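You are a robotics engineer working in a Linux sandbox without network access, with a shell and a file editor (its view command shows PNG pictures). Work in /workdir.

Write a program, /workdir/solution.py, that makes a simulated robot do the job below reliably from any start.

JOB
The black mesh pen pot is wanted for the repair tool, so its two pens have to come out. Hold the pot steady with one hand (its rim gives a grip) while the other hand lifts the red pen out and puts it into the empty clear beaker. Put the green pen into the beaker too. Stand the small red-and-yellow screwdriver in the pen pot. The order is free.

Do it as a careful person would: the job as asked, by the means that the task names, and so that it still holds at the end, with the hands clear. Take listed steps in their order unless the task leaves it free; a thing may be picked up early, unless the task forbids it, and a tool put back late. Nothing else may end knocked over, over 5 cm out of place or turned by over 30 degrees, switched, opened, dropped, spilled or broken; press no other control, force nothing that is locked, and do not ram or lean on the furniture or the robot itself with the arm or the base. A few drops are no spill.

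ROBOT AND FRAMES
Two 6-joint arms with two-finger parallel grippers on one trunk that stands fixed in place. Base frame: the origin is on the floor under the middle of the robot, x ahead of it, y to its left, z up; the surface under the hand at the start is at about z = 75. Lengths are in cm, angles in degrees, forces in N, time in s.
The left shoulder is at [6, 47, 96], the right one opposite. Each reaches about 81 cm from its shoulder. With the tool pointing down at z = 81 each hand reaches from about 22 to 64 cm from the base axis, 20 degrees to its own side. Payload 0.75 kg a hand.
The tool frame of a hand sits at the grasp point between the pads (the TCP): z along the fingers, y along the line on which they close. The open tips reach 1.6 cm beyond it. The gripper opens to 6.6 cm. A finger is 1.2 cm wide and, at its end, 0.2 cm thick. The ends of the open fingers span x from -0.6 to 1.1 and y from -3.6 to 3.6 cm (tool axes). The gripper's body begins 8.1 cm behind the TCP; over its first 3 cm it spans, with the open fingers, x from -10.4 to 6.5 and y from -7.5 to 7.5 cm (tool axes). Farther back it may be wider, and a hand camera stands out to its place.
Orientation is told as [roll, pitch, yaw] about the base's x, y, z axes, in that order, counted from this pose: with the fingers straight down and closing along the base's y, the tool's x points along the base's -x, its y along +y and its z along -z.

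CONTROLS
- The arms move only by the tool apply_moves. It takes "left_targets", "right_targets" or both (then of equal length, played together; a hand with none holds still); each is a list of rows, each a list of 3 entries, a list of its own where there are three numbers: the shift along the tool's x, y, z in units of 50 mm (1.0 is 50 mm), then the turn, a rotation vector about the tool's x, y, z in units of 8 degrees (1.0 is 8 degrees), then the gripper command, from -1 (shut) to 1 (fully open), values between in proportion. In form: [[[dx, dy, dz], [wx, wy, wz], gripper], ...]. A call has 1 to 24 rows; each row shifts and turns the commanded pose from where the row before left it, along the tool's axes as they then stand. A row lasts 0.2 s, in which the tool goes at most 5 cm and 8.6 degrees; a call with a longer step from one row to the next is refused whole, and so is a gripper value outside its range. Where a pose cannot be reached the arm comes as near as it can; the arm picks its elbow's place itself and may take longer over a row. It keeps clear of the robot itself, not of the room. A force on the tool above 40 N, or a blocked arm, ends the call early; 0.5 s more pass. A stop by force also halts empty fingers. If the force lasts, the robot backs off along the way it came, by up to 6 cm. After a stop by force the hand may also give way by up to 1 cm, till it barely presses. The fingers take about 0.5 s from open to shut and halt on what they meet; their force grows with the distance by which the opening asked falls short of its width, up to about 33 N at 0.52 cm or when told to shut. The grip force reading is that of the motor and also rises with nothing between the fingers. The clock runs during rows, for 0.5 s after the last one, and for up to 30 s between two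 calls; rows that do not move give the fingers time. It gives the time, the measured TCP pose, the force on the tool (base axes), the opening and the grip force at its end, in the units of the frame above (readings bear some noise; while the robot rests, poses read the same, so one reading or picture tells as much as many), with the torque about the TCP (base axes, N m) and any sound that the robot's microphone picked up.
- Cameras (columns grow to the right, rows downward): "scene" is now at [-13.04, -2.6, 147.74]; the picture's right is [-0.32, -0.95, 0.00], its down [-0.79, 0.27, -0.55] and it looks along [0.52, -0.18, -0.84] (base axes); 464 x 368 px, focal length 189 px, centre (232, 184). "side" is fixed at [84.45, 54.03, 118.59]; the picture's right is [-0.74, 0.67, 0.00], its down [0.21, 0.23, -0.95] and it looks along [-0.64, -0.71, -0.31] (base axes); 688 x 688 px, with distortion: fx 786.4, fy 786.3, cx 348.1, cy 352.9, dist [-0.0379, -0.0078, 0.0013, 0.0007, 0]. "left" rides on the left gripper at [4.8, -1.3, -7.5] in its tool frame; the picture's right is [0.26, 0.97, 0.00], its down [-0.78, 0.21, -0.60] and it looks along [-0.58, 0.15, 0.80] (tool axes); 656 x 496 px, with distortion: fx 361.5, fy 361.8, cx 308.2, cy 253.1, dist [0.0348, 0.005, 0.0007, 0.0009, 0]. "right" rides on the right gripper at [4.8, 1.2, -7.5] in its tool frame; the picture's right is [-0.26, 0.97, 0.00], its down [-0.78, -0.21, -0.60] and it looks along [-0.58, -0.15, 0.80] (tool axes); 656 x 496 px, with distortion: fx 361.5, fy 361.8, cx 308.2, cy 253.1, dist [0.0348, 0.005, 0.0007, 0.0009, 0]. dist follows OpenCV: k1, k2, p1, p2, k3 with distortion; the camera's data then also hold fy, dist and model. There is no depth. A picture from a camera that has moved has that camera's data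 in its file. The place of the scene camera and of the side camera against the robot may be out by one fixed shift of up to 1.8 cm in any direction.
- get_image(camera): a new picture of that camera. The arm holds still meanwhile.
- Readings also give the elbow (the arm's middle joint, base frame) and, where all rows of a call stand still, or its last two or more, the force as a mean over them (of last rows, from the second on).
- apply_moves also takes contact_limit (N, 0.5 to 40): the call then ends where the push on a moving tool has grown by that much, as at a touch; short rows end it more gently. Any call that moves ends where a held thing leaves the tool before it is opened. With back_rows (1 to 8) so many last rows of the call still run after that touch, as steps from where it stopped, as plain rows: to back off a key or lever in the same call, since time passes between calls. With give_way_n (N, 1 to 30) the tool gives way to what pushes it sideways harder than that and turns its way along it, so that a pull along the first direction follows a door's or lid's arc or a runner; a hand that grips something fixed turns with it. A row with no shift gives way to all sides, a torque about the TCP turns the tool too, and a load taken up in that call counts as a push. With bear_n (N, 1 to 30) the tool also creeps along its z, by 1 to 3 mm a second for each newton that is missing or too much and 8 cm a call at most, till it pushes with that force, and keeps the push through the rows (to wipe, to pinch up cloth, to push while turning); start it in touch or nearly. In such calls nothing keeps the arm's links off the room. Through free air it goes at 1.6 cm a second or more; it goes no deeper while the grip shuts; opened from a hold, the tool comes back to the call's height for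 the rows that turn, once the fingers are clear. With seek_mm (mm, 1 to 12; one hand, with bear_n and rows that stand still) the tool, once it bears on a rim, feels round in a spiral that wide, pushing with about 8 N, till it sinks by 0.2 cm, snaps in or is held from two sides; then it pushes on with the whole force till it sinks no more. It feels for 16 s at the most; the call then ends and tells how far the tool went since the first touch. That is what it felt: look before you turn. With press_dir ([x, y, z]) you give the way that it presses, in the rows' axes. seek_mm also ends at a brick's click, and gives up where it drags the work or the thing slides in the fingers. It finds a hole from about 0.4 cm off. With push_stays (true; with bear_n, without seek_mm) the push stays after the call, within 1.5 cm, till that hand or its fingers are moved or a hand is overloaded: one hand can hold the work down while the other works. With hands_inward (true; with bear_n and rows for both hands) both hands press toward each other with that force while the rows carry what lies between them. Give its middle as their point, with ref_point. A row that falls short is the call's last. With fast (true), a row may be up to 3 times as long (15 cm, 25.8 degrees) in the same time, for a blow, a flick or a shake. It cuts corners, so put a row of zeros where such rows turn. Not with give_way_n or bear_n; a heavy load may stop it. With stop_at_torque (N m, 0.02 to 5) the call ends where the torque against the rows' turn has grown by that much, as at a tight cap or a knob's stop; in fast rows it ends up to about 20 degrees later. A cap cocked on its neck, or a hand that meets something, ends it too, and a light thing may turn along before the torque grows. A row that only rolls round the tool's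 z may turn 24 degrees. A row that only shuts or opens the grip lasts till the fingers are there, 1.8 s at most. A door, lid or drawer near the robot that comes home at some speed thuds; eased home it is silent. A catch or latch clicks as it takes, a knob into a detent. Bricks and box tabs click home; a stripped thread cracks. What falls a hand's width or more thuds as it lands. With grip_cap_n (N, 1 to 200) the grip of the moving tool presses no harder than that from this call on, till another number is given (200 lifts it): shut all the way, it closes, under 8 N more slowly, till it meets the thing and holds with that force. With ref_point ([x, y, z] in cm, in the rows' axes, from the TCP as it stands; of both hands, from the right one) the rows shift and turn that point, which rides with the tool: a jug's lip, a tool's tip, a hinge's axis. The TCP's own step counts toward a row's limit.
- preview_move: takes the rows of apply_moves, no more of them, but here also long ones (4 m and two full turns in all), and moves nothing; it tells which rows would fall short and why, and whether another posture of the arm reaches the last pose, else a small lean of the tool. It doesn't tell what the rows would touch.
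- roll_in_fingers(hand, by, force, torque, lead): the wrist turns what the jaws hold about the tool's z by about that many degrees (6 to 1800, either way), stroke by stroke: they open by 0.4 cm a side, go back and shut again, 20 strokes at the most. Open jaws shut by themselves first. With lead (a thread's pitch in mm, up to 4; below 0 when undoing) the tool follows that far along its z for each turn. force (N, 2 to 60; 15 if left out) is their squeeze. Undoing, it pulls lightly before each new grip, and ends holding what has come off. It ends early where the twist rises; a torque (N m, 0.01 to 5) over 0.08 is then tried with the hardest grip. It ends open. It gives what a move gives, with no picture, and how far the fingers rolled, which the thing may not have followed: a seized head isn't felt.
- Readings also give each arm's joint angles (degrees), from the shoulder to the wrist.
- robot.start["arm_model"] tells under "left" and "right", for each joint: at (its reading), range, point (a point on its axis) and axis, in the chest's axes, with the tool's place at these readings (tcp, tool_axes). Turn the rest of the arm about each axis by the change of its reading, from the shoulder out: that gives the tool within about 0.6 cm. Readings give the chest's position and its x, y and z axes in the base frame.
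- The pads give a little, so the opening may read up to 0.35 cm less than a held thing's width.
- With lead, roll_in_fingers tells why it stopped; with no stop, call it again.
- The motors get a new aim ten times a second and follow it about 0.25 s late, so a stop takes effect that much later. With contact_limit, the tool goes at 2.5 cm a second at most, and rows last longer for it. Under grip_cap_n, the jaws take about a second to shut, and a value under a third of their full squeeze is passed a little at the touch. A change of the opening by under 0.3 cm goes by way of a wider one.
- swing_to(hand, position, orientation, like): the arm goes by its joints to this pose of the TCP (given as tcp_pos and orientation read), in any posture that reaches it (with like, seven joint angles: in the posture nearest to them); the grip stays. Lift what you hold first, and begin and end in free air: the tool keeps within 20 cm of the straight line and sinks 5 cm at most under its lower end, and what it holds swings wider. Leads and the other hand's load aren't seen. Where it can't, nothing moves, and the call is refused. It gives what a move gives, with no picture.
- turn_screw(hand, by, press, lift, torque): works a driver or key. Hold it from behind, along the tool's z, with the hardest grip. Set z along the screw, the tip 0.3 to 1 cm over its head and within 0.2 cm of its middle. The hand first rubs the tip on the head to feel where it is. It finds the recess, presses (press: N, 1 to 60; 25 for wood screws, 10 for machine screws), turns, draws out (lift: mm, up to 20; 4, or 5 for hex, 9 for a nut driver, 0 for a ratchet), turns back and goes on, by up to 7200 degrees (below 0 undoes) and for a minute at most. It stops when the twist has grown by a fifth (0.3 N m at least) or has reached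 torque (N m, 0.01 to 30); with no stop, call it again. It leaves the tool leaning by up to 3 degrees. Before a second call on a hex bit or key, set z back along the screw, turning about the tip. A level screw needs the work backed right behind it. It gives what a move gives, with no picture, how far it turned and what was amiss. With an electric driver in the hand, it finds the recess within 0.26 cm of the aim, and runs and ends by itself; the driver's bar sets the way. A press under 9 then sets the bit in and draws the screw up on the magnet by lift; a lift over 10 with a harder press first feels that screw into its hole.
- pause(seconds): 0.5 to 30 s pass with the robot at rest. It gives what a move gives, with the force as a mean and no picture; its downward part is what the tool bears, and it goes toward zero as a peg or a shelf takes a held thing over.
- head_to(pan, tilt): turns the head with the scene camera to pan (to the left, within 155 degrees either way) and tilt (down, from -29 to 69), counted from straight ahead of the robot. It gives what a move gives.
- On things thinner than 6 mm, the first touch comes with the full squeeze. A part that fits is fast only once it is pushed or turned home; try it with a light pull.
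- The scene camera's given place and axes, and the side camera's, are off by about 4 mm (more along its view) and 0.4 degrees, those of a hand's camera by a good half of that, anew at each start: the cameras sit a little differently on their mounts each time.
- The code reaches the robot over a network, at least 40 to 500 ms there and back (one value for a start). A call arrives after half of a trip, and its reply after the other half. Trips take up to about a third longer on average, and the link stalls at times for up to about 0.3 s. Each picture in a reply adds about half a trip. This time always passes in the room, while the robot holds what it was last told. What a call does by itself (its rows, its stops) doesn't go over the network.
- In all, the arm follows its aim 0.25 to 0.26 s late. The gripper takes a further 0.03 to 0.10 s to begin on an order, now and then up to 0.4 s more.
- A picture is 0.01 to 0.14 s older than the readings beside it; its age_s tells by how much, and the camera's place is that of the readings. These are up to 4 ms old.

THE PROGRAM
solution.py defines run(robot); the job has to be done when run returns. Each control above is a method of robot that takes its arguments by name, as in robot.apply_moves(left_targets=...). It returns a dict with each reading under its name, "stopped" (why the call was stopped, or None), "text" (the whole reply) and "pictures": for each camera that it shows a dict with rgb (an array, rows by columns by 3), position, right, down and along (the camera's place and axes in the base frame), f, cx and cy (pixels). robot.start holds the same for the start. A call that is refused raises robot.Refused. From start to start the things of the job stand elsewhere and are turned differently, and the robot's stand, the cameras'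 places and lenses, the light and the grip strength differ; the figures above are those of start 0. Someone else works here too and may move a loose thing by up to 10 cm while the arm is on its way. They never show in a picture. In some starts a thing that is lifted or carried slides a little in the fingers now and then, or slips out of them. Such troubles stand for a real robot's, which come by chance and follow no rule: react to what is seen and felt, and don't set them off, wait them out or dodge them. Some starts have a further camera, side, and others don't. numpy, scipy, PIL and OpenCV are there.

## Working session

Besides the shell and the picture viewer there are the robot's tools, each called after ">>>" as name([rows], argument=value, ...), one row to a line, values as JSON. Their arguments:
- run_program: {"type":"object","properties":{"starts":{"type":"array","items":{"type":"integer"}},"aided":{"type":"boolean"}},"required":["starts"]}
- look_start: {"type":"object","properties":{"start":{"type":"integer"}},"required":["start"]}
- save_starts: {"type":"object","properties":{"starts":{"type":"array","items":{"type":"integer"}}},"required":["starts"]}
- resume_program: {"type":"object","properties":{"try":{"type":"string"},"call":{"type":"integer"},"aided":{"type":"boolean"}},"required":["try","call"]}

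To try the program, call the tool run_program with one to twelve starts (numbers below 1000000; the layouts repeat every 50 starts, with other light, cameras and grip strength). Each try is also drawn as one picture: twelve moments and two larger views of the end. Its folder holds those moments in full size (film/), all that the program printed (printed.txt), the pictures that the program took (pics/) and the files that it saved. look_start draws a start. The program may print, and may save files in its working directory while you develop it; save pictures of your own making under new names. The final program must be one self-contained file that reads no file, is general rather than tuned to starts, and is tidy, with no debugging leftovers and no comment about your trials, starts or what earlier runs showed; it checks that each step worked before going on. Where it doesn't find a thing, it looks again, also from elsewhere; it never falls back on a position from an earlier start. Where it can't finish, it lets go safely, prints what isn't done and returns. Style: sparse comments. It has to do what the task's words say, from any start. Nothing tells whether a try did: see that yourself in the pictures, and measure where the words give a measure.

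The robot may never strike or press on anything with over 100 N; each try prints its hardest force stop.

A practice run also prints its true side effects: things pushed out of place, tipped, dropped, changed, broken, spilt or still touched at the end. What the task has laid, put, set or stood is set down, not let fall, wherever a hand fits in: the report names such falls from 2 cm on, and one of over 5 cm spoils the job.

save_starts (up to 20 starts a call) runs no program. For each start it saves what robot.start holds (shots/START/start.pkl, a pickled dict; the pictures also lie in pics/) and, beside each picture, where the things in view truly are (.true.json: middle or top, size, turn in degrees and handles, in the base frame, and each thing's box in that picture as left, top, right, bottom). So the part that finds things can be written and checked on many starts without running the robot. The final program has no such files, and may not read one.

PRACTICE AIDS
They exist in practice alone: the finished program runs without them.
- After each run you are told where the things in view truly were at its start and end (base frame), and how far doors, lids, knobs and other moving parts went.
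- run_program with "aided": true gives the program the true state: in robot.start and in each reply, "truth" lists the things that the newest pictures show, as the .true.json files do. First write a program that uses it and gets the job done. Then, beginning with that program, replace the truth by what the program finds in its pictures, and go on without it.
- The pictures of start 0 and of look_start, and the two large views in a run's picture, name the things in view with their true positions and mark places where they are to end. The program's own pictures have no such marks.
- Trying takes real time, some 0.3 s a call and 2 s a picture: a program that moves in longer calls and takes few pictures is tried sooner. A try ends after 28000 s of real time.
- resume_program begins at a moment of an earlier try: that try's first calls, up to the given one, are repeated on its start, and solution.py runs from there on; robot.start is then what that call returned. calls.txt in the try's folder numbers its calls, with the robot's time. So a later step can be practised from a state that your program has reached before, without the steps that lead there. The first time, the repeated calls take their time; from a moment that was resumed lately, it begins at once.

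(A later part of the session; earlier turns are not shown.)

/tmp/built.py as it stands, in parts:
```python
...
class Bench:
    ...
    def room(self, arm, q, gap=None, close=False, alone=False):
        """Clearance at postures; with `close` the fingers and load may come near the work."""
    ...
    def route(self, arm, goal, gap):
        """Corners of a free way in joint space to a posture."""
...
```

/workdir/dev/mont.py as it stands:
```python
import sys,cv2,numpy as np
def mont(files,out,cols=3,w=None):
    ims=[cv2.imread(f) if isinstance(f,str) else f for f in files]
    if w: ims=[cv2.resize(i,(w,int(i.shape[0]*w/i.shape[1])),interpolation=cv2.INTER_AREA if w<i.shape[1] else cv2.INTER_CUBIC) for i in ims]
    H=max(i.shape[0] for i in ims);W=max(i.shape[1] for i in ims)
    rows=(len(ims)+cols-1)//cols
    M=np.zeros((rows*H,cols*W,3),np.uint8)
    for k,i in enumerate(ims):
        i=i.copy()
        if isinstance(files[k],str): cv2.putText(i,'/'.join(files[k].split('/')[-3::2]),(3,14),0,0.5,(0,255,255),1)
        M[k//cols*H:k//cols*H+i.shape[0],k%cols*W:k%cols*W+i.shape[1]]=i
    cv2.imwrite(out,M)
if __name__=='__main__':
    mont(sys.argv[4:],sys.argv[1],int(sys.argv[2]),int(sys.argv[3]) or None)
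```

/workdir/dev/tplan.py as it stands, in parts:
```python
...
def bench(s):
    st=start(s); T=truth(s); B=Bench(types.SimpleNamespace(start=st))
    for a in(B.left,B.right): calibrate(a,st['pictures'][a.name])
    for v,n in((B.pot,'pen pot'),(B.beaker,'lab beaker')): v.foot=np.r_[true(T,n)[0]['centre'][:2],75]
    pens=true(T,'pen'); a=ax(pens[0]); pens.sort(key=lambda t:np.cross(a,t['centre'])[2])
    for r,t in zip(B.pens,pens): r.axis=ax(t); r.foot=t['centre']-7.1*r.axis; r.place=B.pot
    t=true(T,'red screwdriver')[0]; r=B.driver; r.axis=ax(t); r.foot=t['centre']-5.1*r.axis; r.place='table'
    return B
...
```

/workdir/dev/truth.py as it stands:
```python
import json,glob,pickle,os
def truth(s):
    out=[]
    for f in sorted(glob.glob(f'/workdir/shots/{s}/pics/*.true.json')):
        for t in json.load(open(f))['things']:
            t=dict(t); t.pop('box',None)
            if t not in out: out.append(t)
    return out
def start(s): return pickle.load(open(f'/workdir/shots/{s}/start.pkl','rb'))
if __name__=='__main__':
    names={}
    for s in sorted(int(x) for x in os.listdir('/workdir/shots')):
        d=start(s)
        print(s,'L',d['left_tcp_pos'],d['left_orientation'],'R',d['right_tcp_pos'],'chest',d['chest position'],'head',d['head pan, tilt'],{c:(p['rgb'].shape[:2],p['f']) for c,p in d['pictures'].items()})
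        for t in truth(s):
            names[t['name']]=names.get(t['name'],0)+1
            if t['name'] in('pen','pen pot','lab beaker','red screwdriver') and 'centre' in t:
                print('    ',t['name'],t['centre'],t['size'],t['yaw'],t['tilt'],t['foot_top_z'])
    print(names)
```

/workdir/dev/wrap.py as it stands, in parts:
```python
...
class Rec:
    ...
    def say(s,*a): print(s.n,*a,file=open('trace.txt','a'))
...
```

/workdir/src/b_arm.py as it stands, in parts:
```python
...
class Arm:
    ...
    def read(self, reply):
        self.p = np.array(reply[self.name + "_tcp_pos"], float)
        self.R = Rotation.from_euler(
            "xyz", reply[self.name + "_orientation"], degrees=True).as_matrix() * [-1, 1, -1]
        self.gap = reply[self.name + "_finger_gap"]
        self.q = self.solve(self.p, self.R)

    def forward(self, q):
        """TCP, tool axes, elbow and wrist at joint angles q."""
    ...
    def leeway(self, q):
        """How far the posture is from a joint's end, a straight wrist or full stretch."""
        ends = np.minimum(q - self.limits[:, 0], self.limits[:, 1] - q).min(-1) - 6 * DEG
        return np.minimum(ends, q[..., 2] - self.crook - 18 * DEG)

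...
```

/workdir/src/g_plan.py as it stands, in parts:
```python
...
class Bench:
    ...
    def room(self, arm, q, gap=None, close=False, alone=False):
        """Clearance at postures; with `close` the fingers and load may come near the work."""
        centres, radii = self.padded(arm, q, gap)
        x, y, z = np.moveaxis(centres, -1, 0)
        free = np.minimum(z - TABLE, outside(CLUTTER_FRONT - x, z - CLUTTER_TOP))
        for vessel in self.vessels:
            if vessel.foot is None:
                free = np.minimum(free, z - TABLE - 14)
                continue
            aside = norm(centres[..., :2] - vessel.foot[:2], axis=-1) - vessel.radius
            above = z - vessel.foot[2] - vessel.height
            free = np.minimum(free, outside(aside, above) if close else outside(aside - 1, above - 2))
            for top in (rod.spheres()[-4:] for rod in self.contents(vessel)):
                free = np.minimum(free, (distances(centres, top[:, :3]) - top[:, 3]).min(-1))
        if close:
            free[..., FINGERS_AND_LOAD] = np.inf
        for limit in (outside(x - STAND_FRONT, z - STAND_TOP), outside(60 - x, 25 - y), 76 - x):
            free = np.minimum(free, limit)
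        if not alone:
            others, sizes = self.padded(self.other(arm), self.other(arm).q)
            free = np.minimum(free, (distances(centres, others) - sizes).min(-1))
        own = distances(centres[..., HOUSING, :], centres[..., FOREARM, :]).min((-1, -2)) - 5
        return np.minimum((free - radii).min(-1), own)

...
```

>>> run_program(starts=[1], aided=true)

```text
start 1: the program crashed; ended at 0 s after 0 calls; force stops 0; side effects: none; picture: runs/008_start1/film.png
truly, at the start (base frame, cm): pen pot middle [29.0, 2.4, 79.9], turned 70.0 degrees; pen middle [30.1, 2.8, 81.4], turned 71.0 degrees; beaker top [33.0, 25.7, 75.4], turned 29.0 degrees; pen middle [28.3, 3.4, 81.4], turned 67.0 degrees; red screwdriver middle [53.1, -12.2, 75.7], turned -151.0 degrees; pen pot top [29.0, 2.4, 75.4], turned 70.0 degrees; lab beaker middle [32.8, 25.6, 79.7], turned 29.0 degrees; thumb stick middle [42.6, -2.0, 78.2], turned to -0.0 degrees (shut 0.0, open 20.0); ribbon cable middle [45.4, -4.3, 77.7], turned to 0.1 degrees (shut 0.0, open 50.0); worn battery pack middle [41.8, -4.4, 75.3], turned -34.0 degrees; ribbon loop middle [47.1, -5.3, 78.1], turned to -0.0 degrees (shut 0.0, open 50.0); flex contact pad middle [49.6, -7.7, 78.3], turned to 1.5 degrees (shut 0.0, open 50.0); thumb stick middle [48.7, 1.1, 78.3], turned to -0.0 degrees (shut 0.0, open 20.0); pair of tweezers middle [43.2, -19.9, 75.5], turned -134.0 degrees; opened gamepad middle [46.6, -1.7, 76.6], turned -90.0 degrees; tweezer leg middle [42.8, -21.1, 75.5], turned to -0.0 degrees (shut 0.0, open 4.0)
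truly, at the end (base frame, cm): pen pot middle [29.0, 2.4, 79.9], turned 70.0 degrees; pen middle [30.1, 2.8, 81.4], turned 71.0 degrees; beaker top [33.0, 25.7, 75.4], turned 29.0 degrees; pen middle [28.3, 3.4, 81.4], turned 67.0 degrees; red screwdriver middle [53.1, -12.2, 75.7], turned -151.0 degrees; pen pot top [29.0, 2.4, 75.4], turned 70.0 degrees; lab beaker middle [32.8, 25.6, 79.7], turned 29.0 degrees; thumb stick middle [42.6, -2.0, 78.2], turned to -0.0 degrees (shut 0.0, open 20.0); ribbon cable middle [45.4, -4.3, 77.7], turned to 0.1 degrees (shut 0.0, open 50.0); worn battery pack middle [41.8, -4.4, 75.3], turned -34.0 degrees; ribbon loop middle [47.1, -5.3, 78.1], turned to -0.0 degrees (shut 0.0, open 50.0); flex contact pad middle [49.6, -7.7, 78.3], turned to 1.5 degrees (shut 0.0, open 50.0); thumb stick middle [48.7, 1.1, 78.3], turned to -0.0 degrees (shut 0.0, open 20.0); pair of tweezers middle [43.2, -19.9, 75.5], turned -134.0 degrees; opened gamepad middle [46.6, -1.7, 76.6], turned -90.0 degrees; tweezer leg middle [42.8, -21.1, 75.5], turned to -0.0 degrees (shut 0.0, open 4.0)
truly, parts that move: thumb stick turns from 0 (shut) to 20 (open) degrees: -0 at the start, -0 to -0 on the way, -0 at the end; ribbon cable turns from 0 (shut) to 50 (open) degrees: 0.1 at the start, 0.1 to 0.1 on the way, 0.1 at the end; ribbon loop turns from 0 (shut) to 50 (open) degrees: -0 at the start, -0 to -0 on the way, -0 at the end; flex contact pad turns from 0 (shut) to 50 (open) degrees: 1.5 at the start, 1.5 to 1.5 on the way, 1.5 at the end; thumb stick turns from 0 (shut) to 20 (open) degrees: -0 at the start, -0 to -0 on the way, -0 at the end; tweezer leg turns from 0 (shut) to 4 (open) degrees: -0 at the start, -0 to -0 on the way, -0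 at the end
Traceback (most recent call last):
  File "solution.py", line 4, in run
    wrap.go(robot,sorted(glob.glob('/workdir/src/*.py')))
    ~~~~~~~^^^^^^^^^^^^^^^^^^^^^^^^^^^^^^^^^^^^^^^^^^^^^^
  File "/workdir/dev/wrap.py", line 52, in go
    try: g['run'](r)
         ~~~~~~~~^^^
  File "/tmp/built.py", line 1131, in run
    Job(robot).run()
    ~~~~~~~~~~~~~~^^
  File "/tmp/built.py", line 1125, in run
    self.step(self.undone())
    ~~~~~~~~~^^^^^^^^^^^^^^^
  File "/tmp/built.py", line 1100, in step
    return self.find_vessel(free, vessel)
           ~~~~~~~~~~~~~~~~^^^^^^^^^^^^^^
  File "/workdir/dev/wrap.py", line 42, in w
    o=f(s,*a,**k)
  File "/tmp/built.py", line 955, in find_vessel
    for view, arm, point in self.scan(arms, NEAR_SPOTS, TABLE + vessel.height):
                            ~~~~~~~~~^^^^^^^^^^^^^^^^^^^^^^^^^^^^^^^^^^^^^^^^^
  File "/tmp/built.py", line 948, in scan
    self.rest(self.other(arm))
    ~~~~~~~~~^^^^^^^^^^^^^^^^^
  File "/tmp/built.py", line 882, in rest
    self.go(arm, q, arm.opening)
    ~~~~~~~^^^^^^^^^^^^^^^^^^^^^
  File "/tmp/built.py", line 876, in go
    arm.follow(self.route(arm, q, max(arm.gap, opening or 0)), opening)
               ~~~~~~~~~~^^^^^^^^^^^^^^^^^^^^^^^^^^^^^^^^^^^^
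  File "/tmp/built.py", line 723, in route
    raise NoRoom(f"no free way for the {arm.name} arm")
NoRoom: no free way for the right arm
```

```bash
cd /workdir/dev; wc -l ../src/*; python -c "
from tplan import *
B=bench(1); a=B.right
for v in B.vessels: v.foot=None
q=np.array([20,-8,88,0,92,20])*DEG
print(a.shoulder,a.q/DEG); P=np.linspace(a.q,q,10); print(B.room(a,P,6.6), a.leeway(P), a.forward(P)[0])
print(B.route(a,q,6.6))
"
```

```text
   94 ../src/a_base.py
  153 ../src/b_arm.py
  163 ../src/d_view.py
   72 ../src/e_vessel.py
  138 ../src/f_rod.py
  230 ../src/g_plan.py
  130 ../src/h_look.py
  137 ../src/i_job.py
 1117 total
[  6.01 -47.    95.99] [60.72 18.36 66.22 -0.03 96.09 60.61]
[0.99 0.99 0.99 0.99 0.99 0.99 0.99 0.99 0.99 0.99] [0.42 0.43 0.43 0.44 0.45 0.46 0.46 0.47 0.48 0.49] [[ 27.9   -7.99 105.45]
 [ 30.31 -10.73 106.45]
 [ 32.41 -13.62 107.39]
 [ 34.18 -16.65 108.25]
 [ 35.62 -19.76 109.05]
 [ 36.74 -22.92 109.78]
 [ 37.52 -26.09 110.43]
 [ 37.98 -29.25 111.02]
 [ 38.14 -32.34 111.52]
 [ 38.   -35.36 111.96]]Traceback (most recent call last):
  File "<string>", line 7, in <module>
    print(B.route(a,q,6.6))
          ~~~~~~~^^^^^^^^^
  File "/tmp/built.py", line 723, in route
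    raise NoRoom(f"no free way for the {arm.name} arm")
NoRoom: no free way for the right arm
```

```bash
cd /workdir; sed -i 's/free = np.minimum(free, z - TABLE - 14)/free = np.minimum(free, outside(STAND_FRONT - x, z - TABLE - 14))/' src/g_plan.py
python - <<'E'
s=open('/workdir/dev/wrap.py').read()
s=s.replace("    try: g['run'](r)\n","    try: g['run'](r)\n    except Exception as e: r.say(traceback.format_exc()); raise RuntimeError(repr(e)) from None\n")
open('/workdir/dev/wrap.py','w').write(s)
E
```

```text
(no output)
```

>>> run_program(starts=[1], aided=true)

```text
start 1: the program crashed; ended at 177 s after 101 calls; force stops 0; side effects: none; picture: runs/009_start1/film.png
truly, at the start (base frame, cm): pen pot middle [29.0, 2.4, 79.9], turned 70.0 degrees; pen middle [30.1, 2.8, 81.4], turned 71.0 degrees; beaker top [33.0, 25.7, 75.4], turned 29.0 degrees; pen middle [28.3, 3.4, 81.4], turned 67.0 degrees; red screwdriver middle [53.1, -12.2, 75.7], turned -151.0 degrees; pen pot top [29.0, 2.4, 75.4], turned 70.0 degrees; lab beaker middle [32.8, 25.6, 79.7], turned 29.0 degrees; thumb stick middle [42.6, -2.0, 78.2], turned to -0.0 degrees (shut 0.0, open 20.0); ribbon cable middle [45.4, -4.3, 77.7], turned to 0.1 degrees (shut 0.0, open 50.0); worn battery pack middle [41.8, -4.4, 75.3], turned -34.0 degrees; ribbon loop middle [47.1, -5.3, 78.1], turned to -0.0 degrees (shut 0.0, open 50.0); flex contact pad middle [49.6, -7.7, 78.3], turned to 1.5 degrees (shut 0.0, open 50.0); thumb stick middle [48.7, 1.1, 78.3], turned to -0.0 degrees (shut 0.0, open 20.0); pair of tweezers middle [43.2, -19.9, 75.5], turned -134.0 degrees; opened gamepad middle [46.6, -1.7, 76.6], turned -90.0 degrees; tweezer leg middle [42.8, -21.1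, 75.5], turned to -0.0 degrees (shut 0.0, open 4.0)
truly, at the end (base frame, cm): pen pot middle [28.6, 2.4, 79.9], turned 71.0 degrees; pen middle [33.9, 25.3, 81.5], turned 7.0 degrees; beaker top [32.9, 25.7, 75.4], turned 29.0 degrees; pen middle [34.6, 26.5, 82.1], turned -3.0 degrees; red screwdriver middle [48.2, -13.5, 75.7], turned -165.0 degrees; pen pot top [28.6, 2.4, 75.4], turned 71.0 degrees; flex contact pad middle [49.6, -7.7, 78.2], turned to 1.7 degrees (shut 0.0, open 50.0); ribbon loop middle [47.1, -5.3, 78.1], turned to -0.0 degrees (shut 0.0, open 50.0); swivel cap middle [42.5, -15.0, 75.8], turned to -1.2 degrees (shut 0.0, open 360.0); inner frame middle [49.4, -19.1, 75.7], turned -124.0 degrees; ribbon cable middle [45.4, -4.3, 77.7], turned to 0.1 degrees (shut 0.0, open 50.0); flex cable middle [52.8, -4.9, 78.1], turned to -0.0 degrees (shut 0.0, open 50.0); hinge pin middle [53.4, -10.2, 75.2], turned -105.0 degrees; key board middle [50.6, -4.1, 77.2], turned -90.0 degrees; tweezer leg middle [42.8, -21.1, 75.5], turned to -0.0 degrees (shut 0.0, open 4.0); pair of tweezers middle [43.2, -19.8, 75.5], turned -133.0 degrees
truly, parts that move: thumb stick turns from 0 (shut) to 20 (open) degrees: -0 at the start, -0 to -0 on the way, -0 at the end; ribbon cable turns from 0 (shut) to 50 (open) degrees: 0.1 at the start, 0.1 to 0.1 on the way, 0.1 at the end; ribbon loop turns from 0 (shut) to 50 (open) degrees: -0 at the start, -0 to -0 on the way, -0 at the end; flex contact pad turns from 0 (shut) to 50 (open) degrees: 1.5 at the start, 1.5 to 1.7 on the way, 1.7 at the end; thumb stick turns from 0 (shut) to 20 (open) degrees: -0 at the start, -0 to -0 on the way, -0 at the end; tweezer leg turns from 0 (shut) to 4 (open) degrees: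 -0 at the start, -0 to -0 on the way, -0 at the end; iron's power key slides from 0 (shut) to 2 (open) mm: -0 at the start, -0 to -0 on the way, -0 at the end; flex tail turns from 0 (shut) to 50 (open) degrees: -0 at the start, -0 to -0 on the way, -0 at the end
23 hold gap 0.62
35 grip gap 0.76 s 12.438220585393438
36 held [ 2.48 -0.23 13.4 ] [-0.18  0.02 -0.98] 0.76
37 held [ 1.68  0.08 13.71] [-0.1  -0.01 -1.  ]
62 grip gap 0.76 s 12.148021742494977
63 held [ 2.98  0.69 12.96] [-0.22 -0.06 -0.97] 0.76
64 held [ 2.87  0.77 13.44] [-0.22 -0.06 -0.97]
98 grip gap 1.1 s 9.558332990942725
99 held [-8.4  -0.24  4.83] [ 0.93 -0.   -0.36] 1.1
100 held [-8.86 -0.69  4.65] [ 0.94  0.07 -0.32]
  [call 101 apply_moves stopped in row 9 (right hand): the held thing left the tool; the commanded pose is now the measured one ['stopped in row 9 (right hand): the held thing left the tool; the commanded pose is now the measured one'] ]
Traceback (most recent call last):
  File "solution.py", line 4, in run
    wrap.go(robot,sorted(glob.glob('/workdir/src/*.py')))
    ~~~~~~~^^^^^^^^^^^^^^^^^^^^^^^^^^^^^^^^^^^^^^^^^^^^^^
  File "/workdir/dev/wrap.py", line 53, in go
    except Exception as e: r.say(traceback.format_exc()); raise RuntimeError(repr(e)) from None
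                                                          ^^^^^^^^^^^^^^^^^^^^^^^^^^^^^^^^^^^^^
RuntimeError: Trouble('the right arm stopped: stopped in row 9 (right hand): the held thing left the tool; the commanded pose is now the measured one')
```

```bash
cd /workdir; cat runs/009_start1/trace.txt | head -120 | cut -c1-150; python dev/mont.py dev/m1.png 5 380 runs/009_start1/ovl/*.jpg
```

```text
0 find_vessel  pen pot
3     pen pot wide q [0.8] [28.8   0.27 74.99] d [-0.2  -9.73 -0.01] tilt [ 0.8 -0.3  0.1]
5     pen pot  q [0.92] [29.32  2.01 75.86] d [0.52 1.73 0.86] tilt [ 1.7 -1.6 -0.1]
5 find_vessel  beaker
7     beaker wide q [0.91] [31.74 25.02 74.84] d [ 2.74 15.02 -0.16] tilt [ 1.1 -0.3  0. ]
9     beaker  q [0.88] [32.24 24.87 74.82] d [ 0.51 -0.15 -0.1 ] tilt [0.5 0.3 0.1]
9 find_rod  red pen
9 look_into left pen pot  
11     pen pot  q [0.95] [29.69  2.08 75.88] d [0.37 0.08 0.45] tilt [ 2.1 -1.4  0.5]
11     red pen q 0.63 [29.34 -0.99 76.43] [0.16 0.53 0.83]
11     green pen q 0.69 [27.33 -0.55 76.41] [0.2  0.52 0.83]
11 hold_pot
14     pen pot  q [0.88] [29.67  2.73 75.53] d [-0.02  0.65  0.1 ] tilt [-1.3 -0.7 -0.2]
14 close_in right cost 3.1   
16     pen pot  q [0.85] [29.35  2.61 75.47] d [-0.32 -0.13  0.21] tilt [-1.1  0.   0.1]
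17       glide right [28.   -1.41 89.42] err [0.   0.08 0.17] F [2.2, 2.3, 6.2] gap 2.81
18     pen pot  q [0.86] [29.3   2.52 75.41] d [-0.06 -0.09  0.17] tilt [-1.8  0.   0.6]
19       glide right [27.94 -1.5  89.35] err [-0.14 -0.03 -0.35] F [10.6, 10.8, -2.9] gap 2.81
20       glide right [27.33 -0.87 87.01] err [0.14 0.04 0.4 ] F [1.5, 0.9, 5.5] gap 2.81
21       glide right [27.33 -0.87 87.01] err [-0.03  0.03 -0.  ] F [3.5, 2.9, 5.8] gap 2.81
22       glide right [26.83 -0.37 85.14] err [-0.    0.06 -0.02] F [1.4, 0.1, 5.3] gap 2.81
23       grip right 0 gap 0.62 28.9
23 PRINT hold gap 0.62
24 pick left red pen cost 1.3
24 close_in left cost 1.3   
26     pen pot  q [0.87] [29.38  2.2  75.49] d [ 0.08 -0.32  0.29] tilt [ 2.7 -1.9 -0. ]
26     red pen q 0.6 [29.28 -1.26 75.92] [0.14 0.54 0.83]
27       glide left [31.41  8.11 91.85] err [-0.2  -0.11 -0.13] F [-0.6, 0.3, 5.6] gap 1.56
28     pen pot  q [0.92] [29.49  2.16 75.45] d [ 0.11 -0.04  0.2 ] tilt [ 2.3 -1.8 -0.2]
28     red pen q 0.64 [29.3  -1.26 75.9 ] [0.14 0.54 0.83]
29       glide left [31.49  8.09 91.85] err [ 0.07  0.13 -0.01] F [-11.5, 9.8, -1.0] gap 1.56
30       glide left [31.4   6.9  89.09] err [0.16 0.06 0.02] F [-1.4, 2.3, 4.4] gap 1.56
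31       glide left [31.4   6.9  89.09] err [ 0.09 -0.    0.02] F [-9.1, 11.6, -0.5] gap 1.56
32       glide left [31.35  6.11 87.26] err [ 0.01 -0.06  0.1 ] F [-7.8, 11.3, 3.1] gap 1.56
33       glide left [31.35  6.11 87.26] err [-0.03 -0.07 -0.01] F [0.2, -2.8, 4.8] gap 1.56
35       grip left 0 gap 0.76 32.3
35 PRINT grip gap 0.76 s 12.438220585393438
36       glide left [31.67  9.16 98.95] err [-0.07  0.12 -0.4 ] F [0.7, -1.4, -9.6] gap 0.76
36 PRINT held [ 2.48 -0.23 13.4 ] [-0.18  0.02 -0.98] 0.76
37     red pen q 0.77 [29.91  1.76 87.19] [0.1  0.54 0.83]
37 PRINT held [ 1.68  0.08 13.71] [-0.1  -0.01 -1.  ]
37 stand left
39     beaker  q [0.76] [32.42 24.85 74.82] d [ 0.17 -0.02 -0.09] tilt [ 1.7 -0.5 -0.4]
39     red pen q 0.76 [31.54 22.54 91.4 ] [0.3  0.13 0.94]
39 close_in left cost 0.5   
41     beaker  q [0.85] [32.53 24.74 74.91] d [ 0.12 -0.11 -0.  ] tilt [ 1.4 -0.1 -0.4]
42       glide left [38.06 26.47 99.59] err [-0.08 -0.16 -0.01] F [2.1, -0.9, 6.3] gap 0.76
43       glide left [35.56 25.69 90.02] err [0.08 0.12 0.1 ] F [1.6, -0.4, 6.4] gap 0.76
44       glide left [35.56 25.69 90.02] err [-0.   -0.1  -0.04] F [1.7, -0.2, 6.2] gap 0.76
45       glide left [35.56 25.69 90.02] err [-0.07  0.2  -0.07] F [9.8, -4.7, -4.3] gap 0.76
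46       glide left [35.06 25.53 88.1 ] err [ 0.55 -0.37  0.61] F [11.7, -3.9, 15.6] gap 0.76
47       glide left [35.06 25.53 88.1 ] err [ 0.43 -0.04  0.55] F [12.3, -3.5, 19.8] gap 0.76
49       grip left 1.9 gap 1.86 0.0
50       glide left [34.96 26.17 92.58] err [-0.09 -0.15 -0.27] F [0.0, -1.3, -9.1] gap 1.86
50 look_into left beaker 
52     beaker  q [0.86] [32.36 25.39 74.85] d [-0.17  0.65 -0.1 ] tilt [ 1.3  0.3 -0.7]
52     red pen q 0.96 [29.85 24.27 75.54] [0.5  0.12 0.86]
52 pick left green pen cost 1.1
52 close_in left cost 1.1   
54     pen pot  q [0.97] [29.15  2.16 75.68] d [-0.35 -0.    0.46] tilt [ 2.2 -1.1  1.1]
54     green pen q 0.79 [27.09 -0.41 76.2 ] [0.26 0.5  0.83]
55       glide left [30.99  7.89 92.01] err [-0.13 -0.04  0.01] F [-11.4, 11.1, -0.9] gap 1.59
56     pen pot  q [0.94] [29.23  2.12 75.68] d [ 0.09 -0.05  0.34] tilt [ 2.4 -1.2  1.4]
56     green pen q 0.81 [27.16 -0.46 76.16] [0.25 0.5  0.83]
57       glide left [31.05  7.84 91.97] err [-0.02 -0.13 -0.03] F [-9.9, 11.5, 0.4] gap 1.59
58       glide left [30.72  6.9  89.13] err [ 0.19  0.14 -0.02] F [1.4, -1.6, 6.3] gap 1.59
59       glide left [30.72  6.9  89.13] err [-0.05 -0.05  0.04] F [-9.0, 11.2, 0.0] gap 1.59
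60       glide left [30.5   6.28 87.25] err [-0.03  0.04  0.  ] F [1.6, -0.9, 6.0] gap 1.59
62       grip left 0 gap 0.76 32.6
62 PRINT grip gap 0.76 s 12.148021742494977
63       glide left [32.84  8.92 98.9 ] err [-0.12  0.12 -0.42] F [0.5, -1.7, -7.7] gap 0.76
63 PRINT held [ 2.98  0.69 12.96] [-0.22 -0.06 -0.97] 0.76
64     green pen q 0.86 [28.93  2.13 87.25] [0.29 0.51 0.81]
64 PRINT held [ 2.87  0.77 13.44] [-0.22 -0.06 -0.97]
64 stand left
67     beaker  q [0.89] [32.19 25.44 74.69] d [-0.18  0.05 -0.23] tilt [ 1.8 -1.9  1.1]
67     green pen q 0.82 [33.13 28.9  89.57] [-0.2  -0.28  0.94]
67 close_in left cost 0.9   
69     beaker  q [0.72] [32.39 25.23 74.92] d [ 0.2  -0.21  0.07] tilt [ 2.4 -0.4  0.4]
70       glide left [ 32.79  27.64 100.86] err [ 0.   -0.07  0.09] F [1.8, -3.0, -5.8] gap 0.71
71     beaker  q [0.75] [32.37 25.14 74.95] d [-0.02 -0.08 -0.01] tilt [ 2.2 -0.2  0. ]
72       glide left [ 32.76  27.55 100.89] err [ 0.12  0.18 -0.01] F [-7.1, 8.5, -4.8] gap 0.71
73       glide left [32.53 27.14 91.39] err [-0.01  0.07 -0.13] F [0.2, 0.9, 7.1] gap 0.71
74       glide left [32.53 27.14 91.39] err [-0.    0.03  0.05] F [1.8, -3.1, -8.5] gap 0.71
75       glide left [32.48 27.06 89.4 ] err [ 0.1  -0.08  0.02] F [1.3, 0.4, 7.9] gap 0.71
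76       glide left [32.48 27.06 89.4 ] err [-0.12  0.06 -0.12] F [-1.3, 0.4, 3.1] gap 0.71
78       grip left 1.9 gap 1.91 0.0
79       glide left [31.73 27.35 94.19] err [ 0.01 -0.1   0.04] F [2.0, -2.1, -9.7] gap 1.91
79 look_into left beaker 
81     beaker  q [0.77] [32.14 25.83 74.57] d [-0.23  0.69 -0.4 ] tilt [ 1.5 -0.2 -0.4]
81     red pen q 0.94 [29.69 24.84 75.2 ] [0.5  0.11 0.86]
81     green pen q 0.89 [31.51 26.67 75.18] [0.33 0.02 0.95]
81 release_pot
82       grip right 2.8 gap 2.83 0.0
83       glide right [27.78 -1.43 89.21] err [-0.03 -0.17 -0.53] F [-0.8, -0.3, -9.8] gap 2.83
83 find_rod  screwdriver
86     screwdriver q 1.0 [58.24 -9.16 75.49] [-0.89 -0.45 -0.  ]
88     screwdriver q 1.0 [58.25 -9.66 75.51] [-0.9  -0.44 -0.01]
88 pick right screwdriver cost 0.7
88 close_in right cost 0.7   
90     screwdriver q 0.91 [58.15 -9.49 75.6 ] [-0.89 -0.45  0.01]
91       glide right [ 48.65 -14.22  81.83] err [-0.31  0.08 -0.69] F [15.7, 12.1, -6.0] gap 2.39
92       glide right [ 49.13 -13.98  78.88] err [0.02 0.13 0.63] F [-13.7, -9.1, 5.0] gap 2.39
93       glide right [ 49.13 -13.98  78.88] err [ 0.14 -0.12  0.09] F [-12.2, -9.8, 4.9] gap 2.39
94       glide right [ 49.13 -13.98  78.88] err [ 0.18 -0.14  0.  ] F [1.9, 0.9, 4.2] gap 2.39
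95       glide right [ 49.46 -13.82  76.91] err [-0.1   0.09  0.23] F [-12.6, -11.6, 7.2] gap 2.39
96       glide right [ 49.46 -13.82  76.91] err [-0.05  0.23  0.23] F [-13.7, -9.2, 7.8] gap 2.39
98       grip right 0 gap 1.1 33.2
98 PRINT grip gap 1.1 s 9.558332990942725
99       glide right [ 49.46 -13.51  84.12] err [-0.27 -0.42 -1.33] F [-1.2, -0.4, -9.1] gap 1.1
99 PRINT held [-8.4  -0.24  4.83] [ 0.93 -0.   -0.36] 1.1
100     screwdriver q 0.85 [ 58.39 -10.16  81.52] [-0.93 -0.37 -0.02]
100 PRINT held [-8.86 -0.69  4.65] [ 0.94  0.07 -0.32]
100 stand right
101   [call 101 apply_moves stopped in row 9 (right hand): the held thing left the tool; the commanded pose is now the measured one ['stopped in row 9
101 Traceback (most recent call last):
  File "/workdir/dev/wrap.py", line 52, in go
    try: g['run'](r)
         ~~~~~~~~^^^
  File "/tmp/built.py", line 1131, in run
```

View /workdir/dev/m1.png

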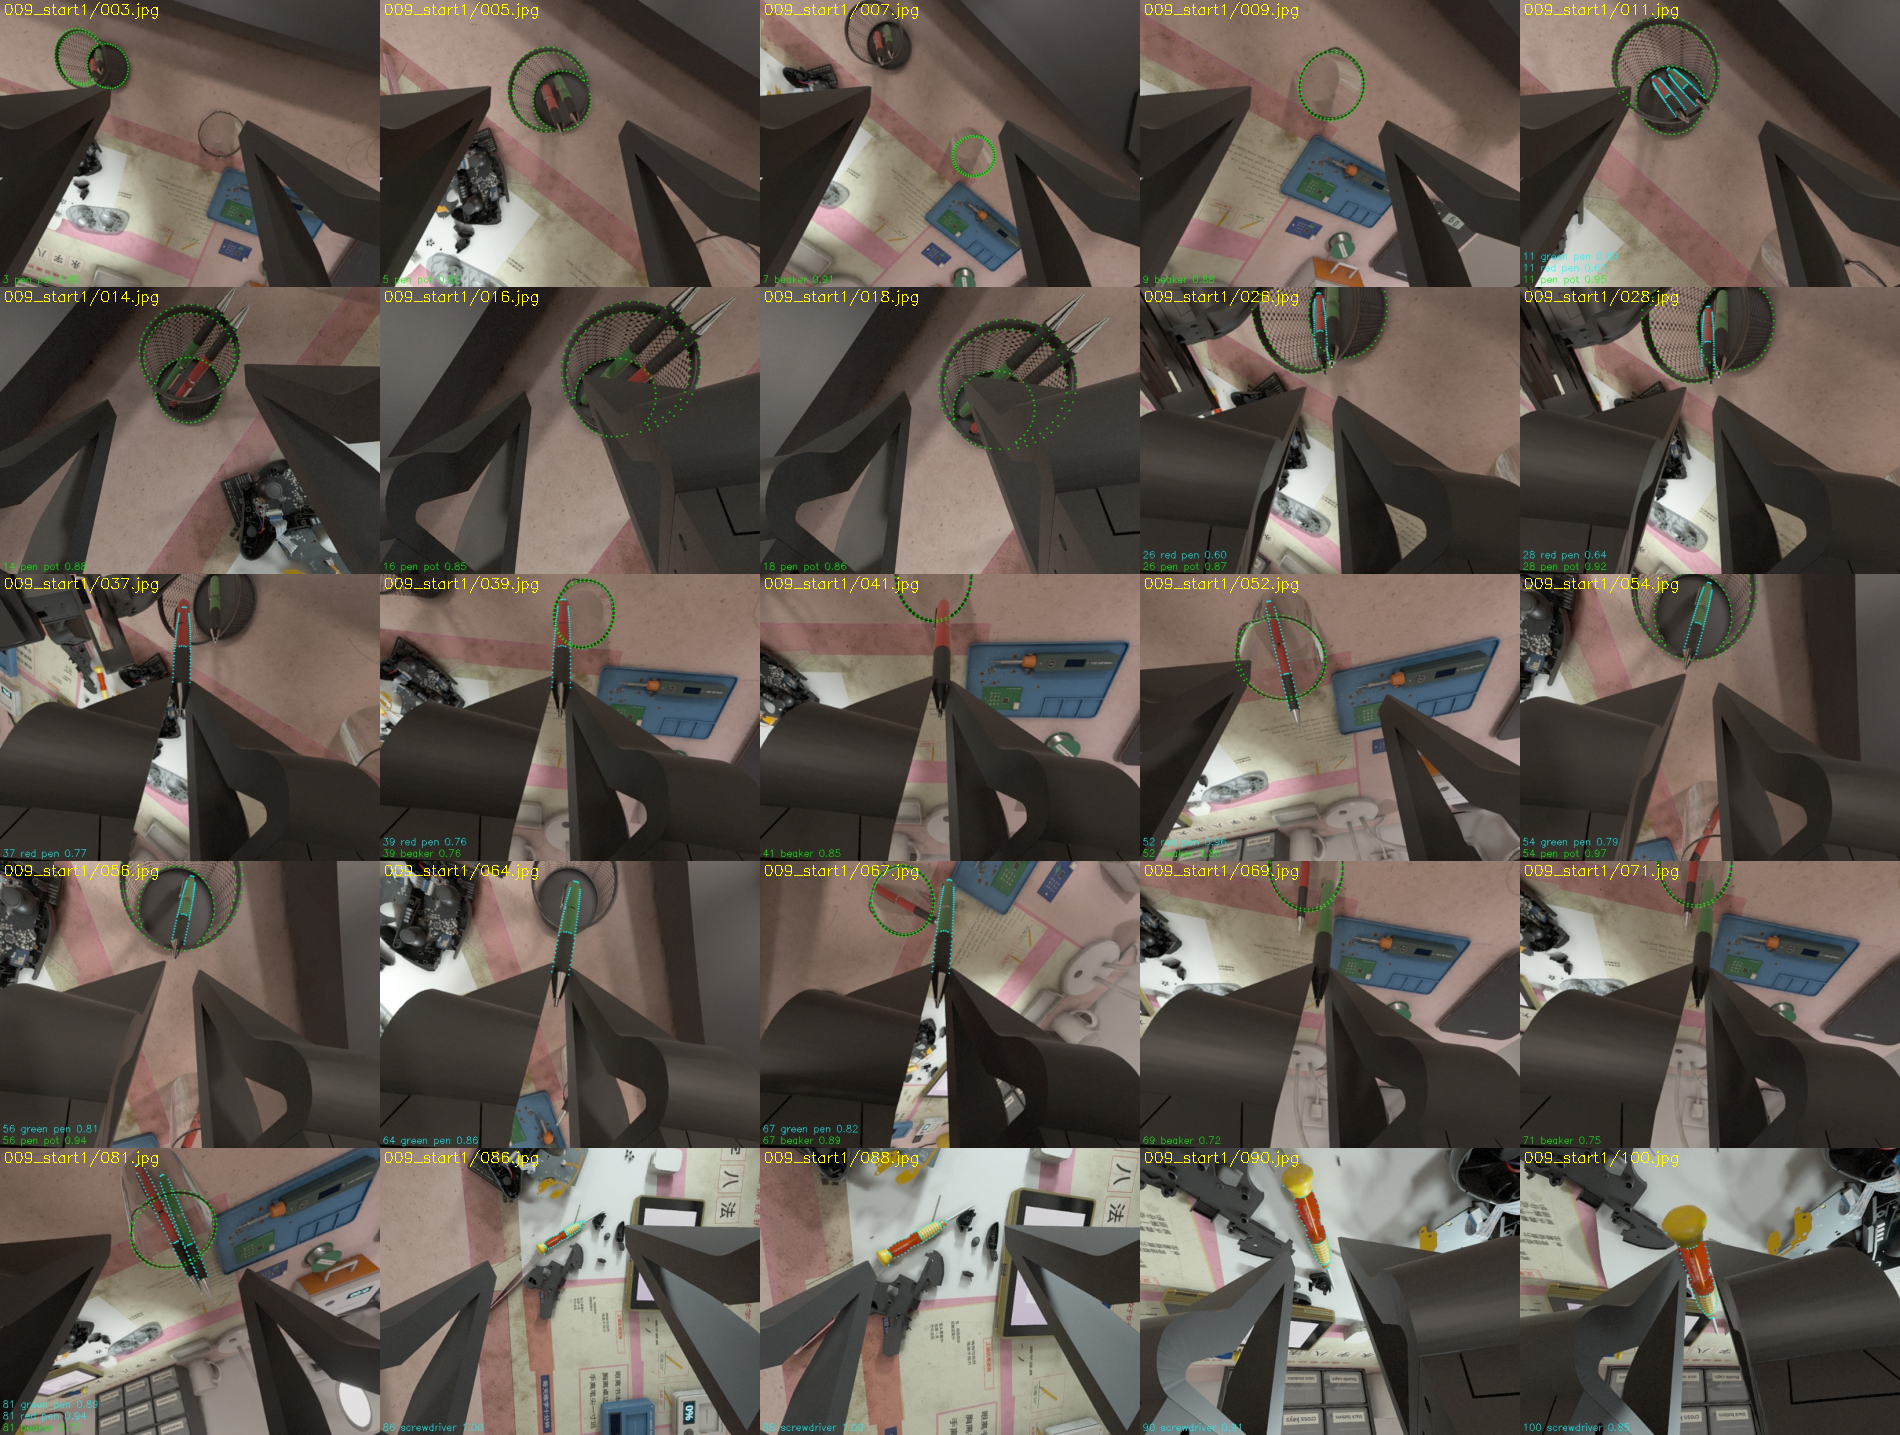

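```bash
cd /workdir; python - <<'E'
import sys; sys.path.insert(0,'dev')
from mont import *
R='runs/009_start1/'
g=lambda f:(255*(cv2.imread(R+f)/255.)**.6).astype(np.uint8)
mont([cv2.imread(R+'ovl/037.jpg')[:300,170:470],g('pics/048_left.png')[:300,170:470],g('pics/024_right.png')[:300,200:500],g('pics/034_left.png')[:300,170:470],g('pics/097_right.png')[60:360,150:450],cv2.imread(R+'ovl/100.jpg')[60:360,150:450]],'dev/m1.png',3,520)
E
```

```text
[ WARN:0@0.010] global loadsave.cpp:275 findDecoder imread_('runs/009_start1/pics/048_left.png'): can't open/read file: check file path/integrity
Traceback (most recent call last):
  File "<stdin>", line 5, in <module>
  File "<stdin>", line 4, in <lambda>
TypeError: unsupported operand type(s) for /: 'NoneType' and 'float'
```

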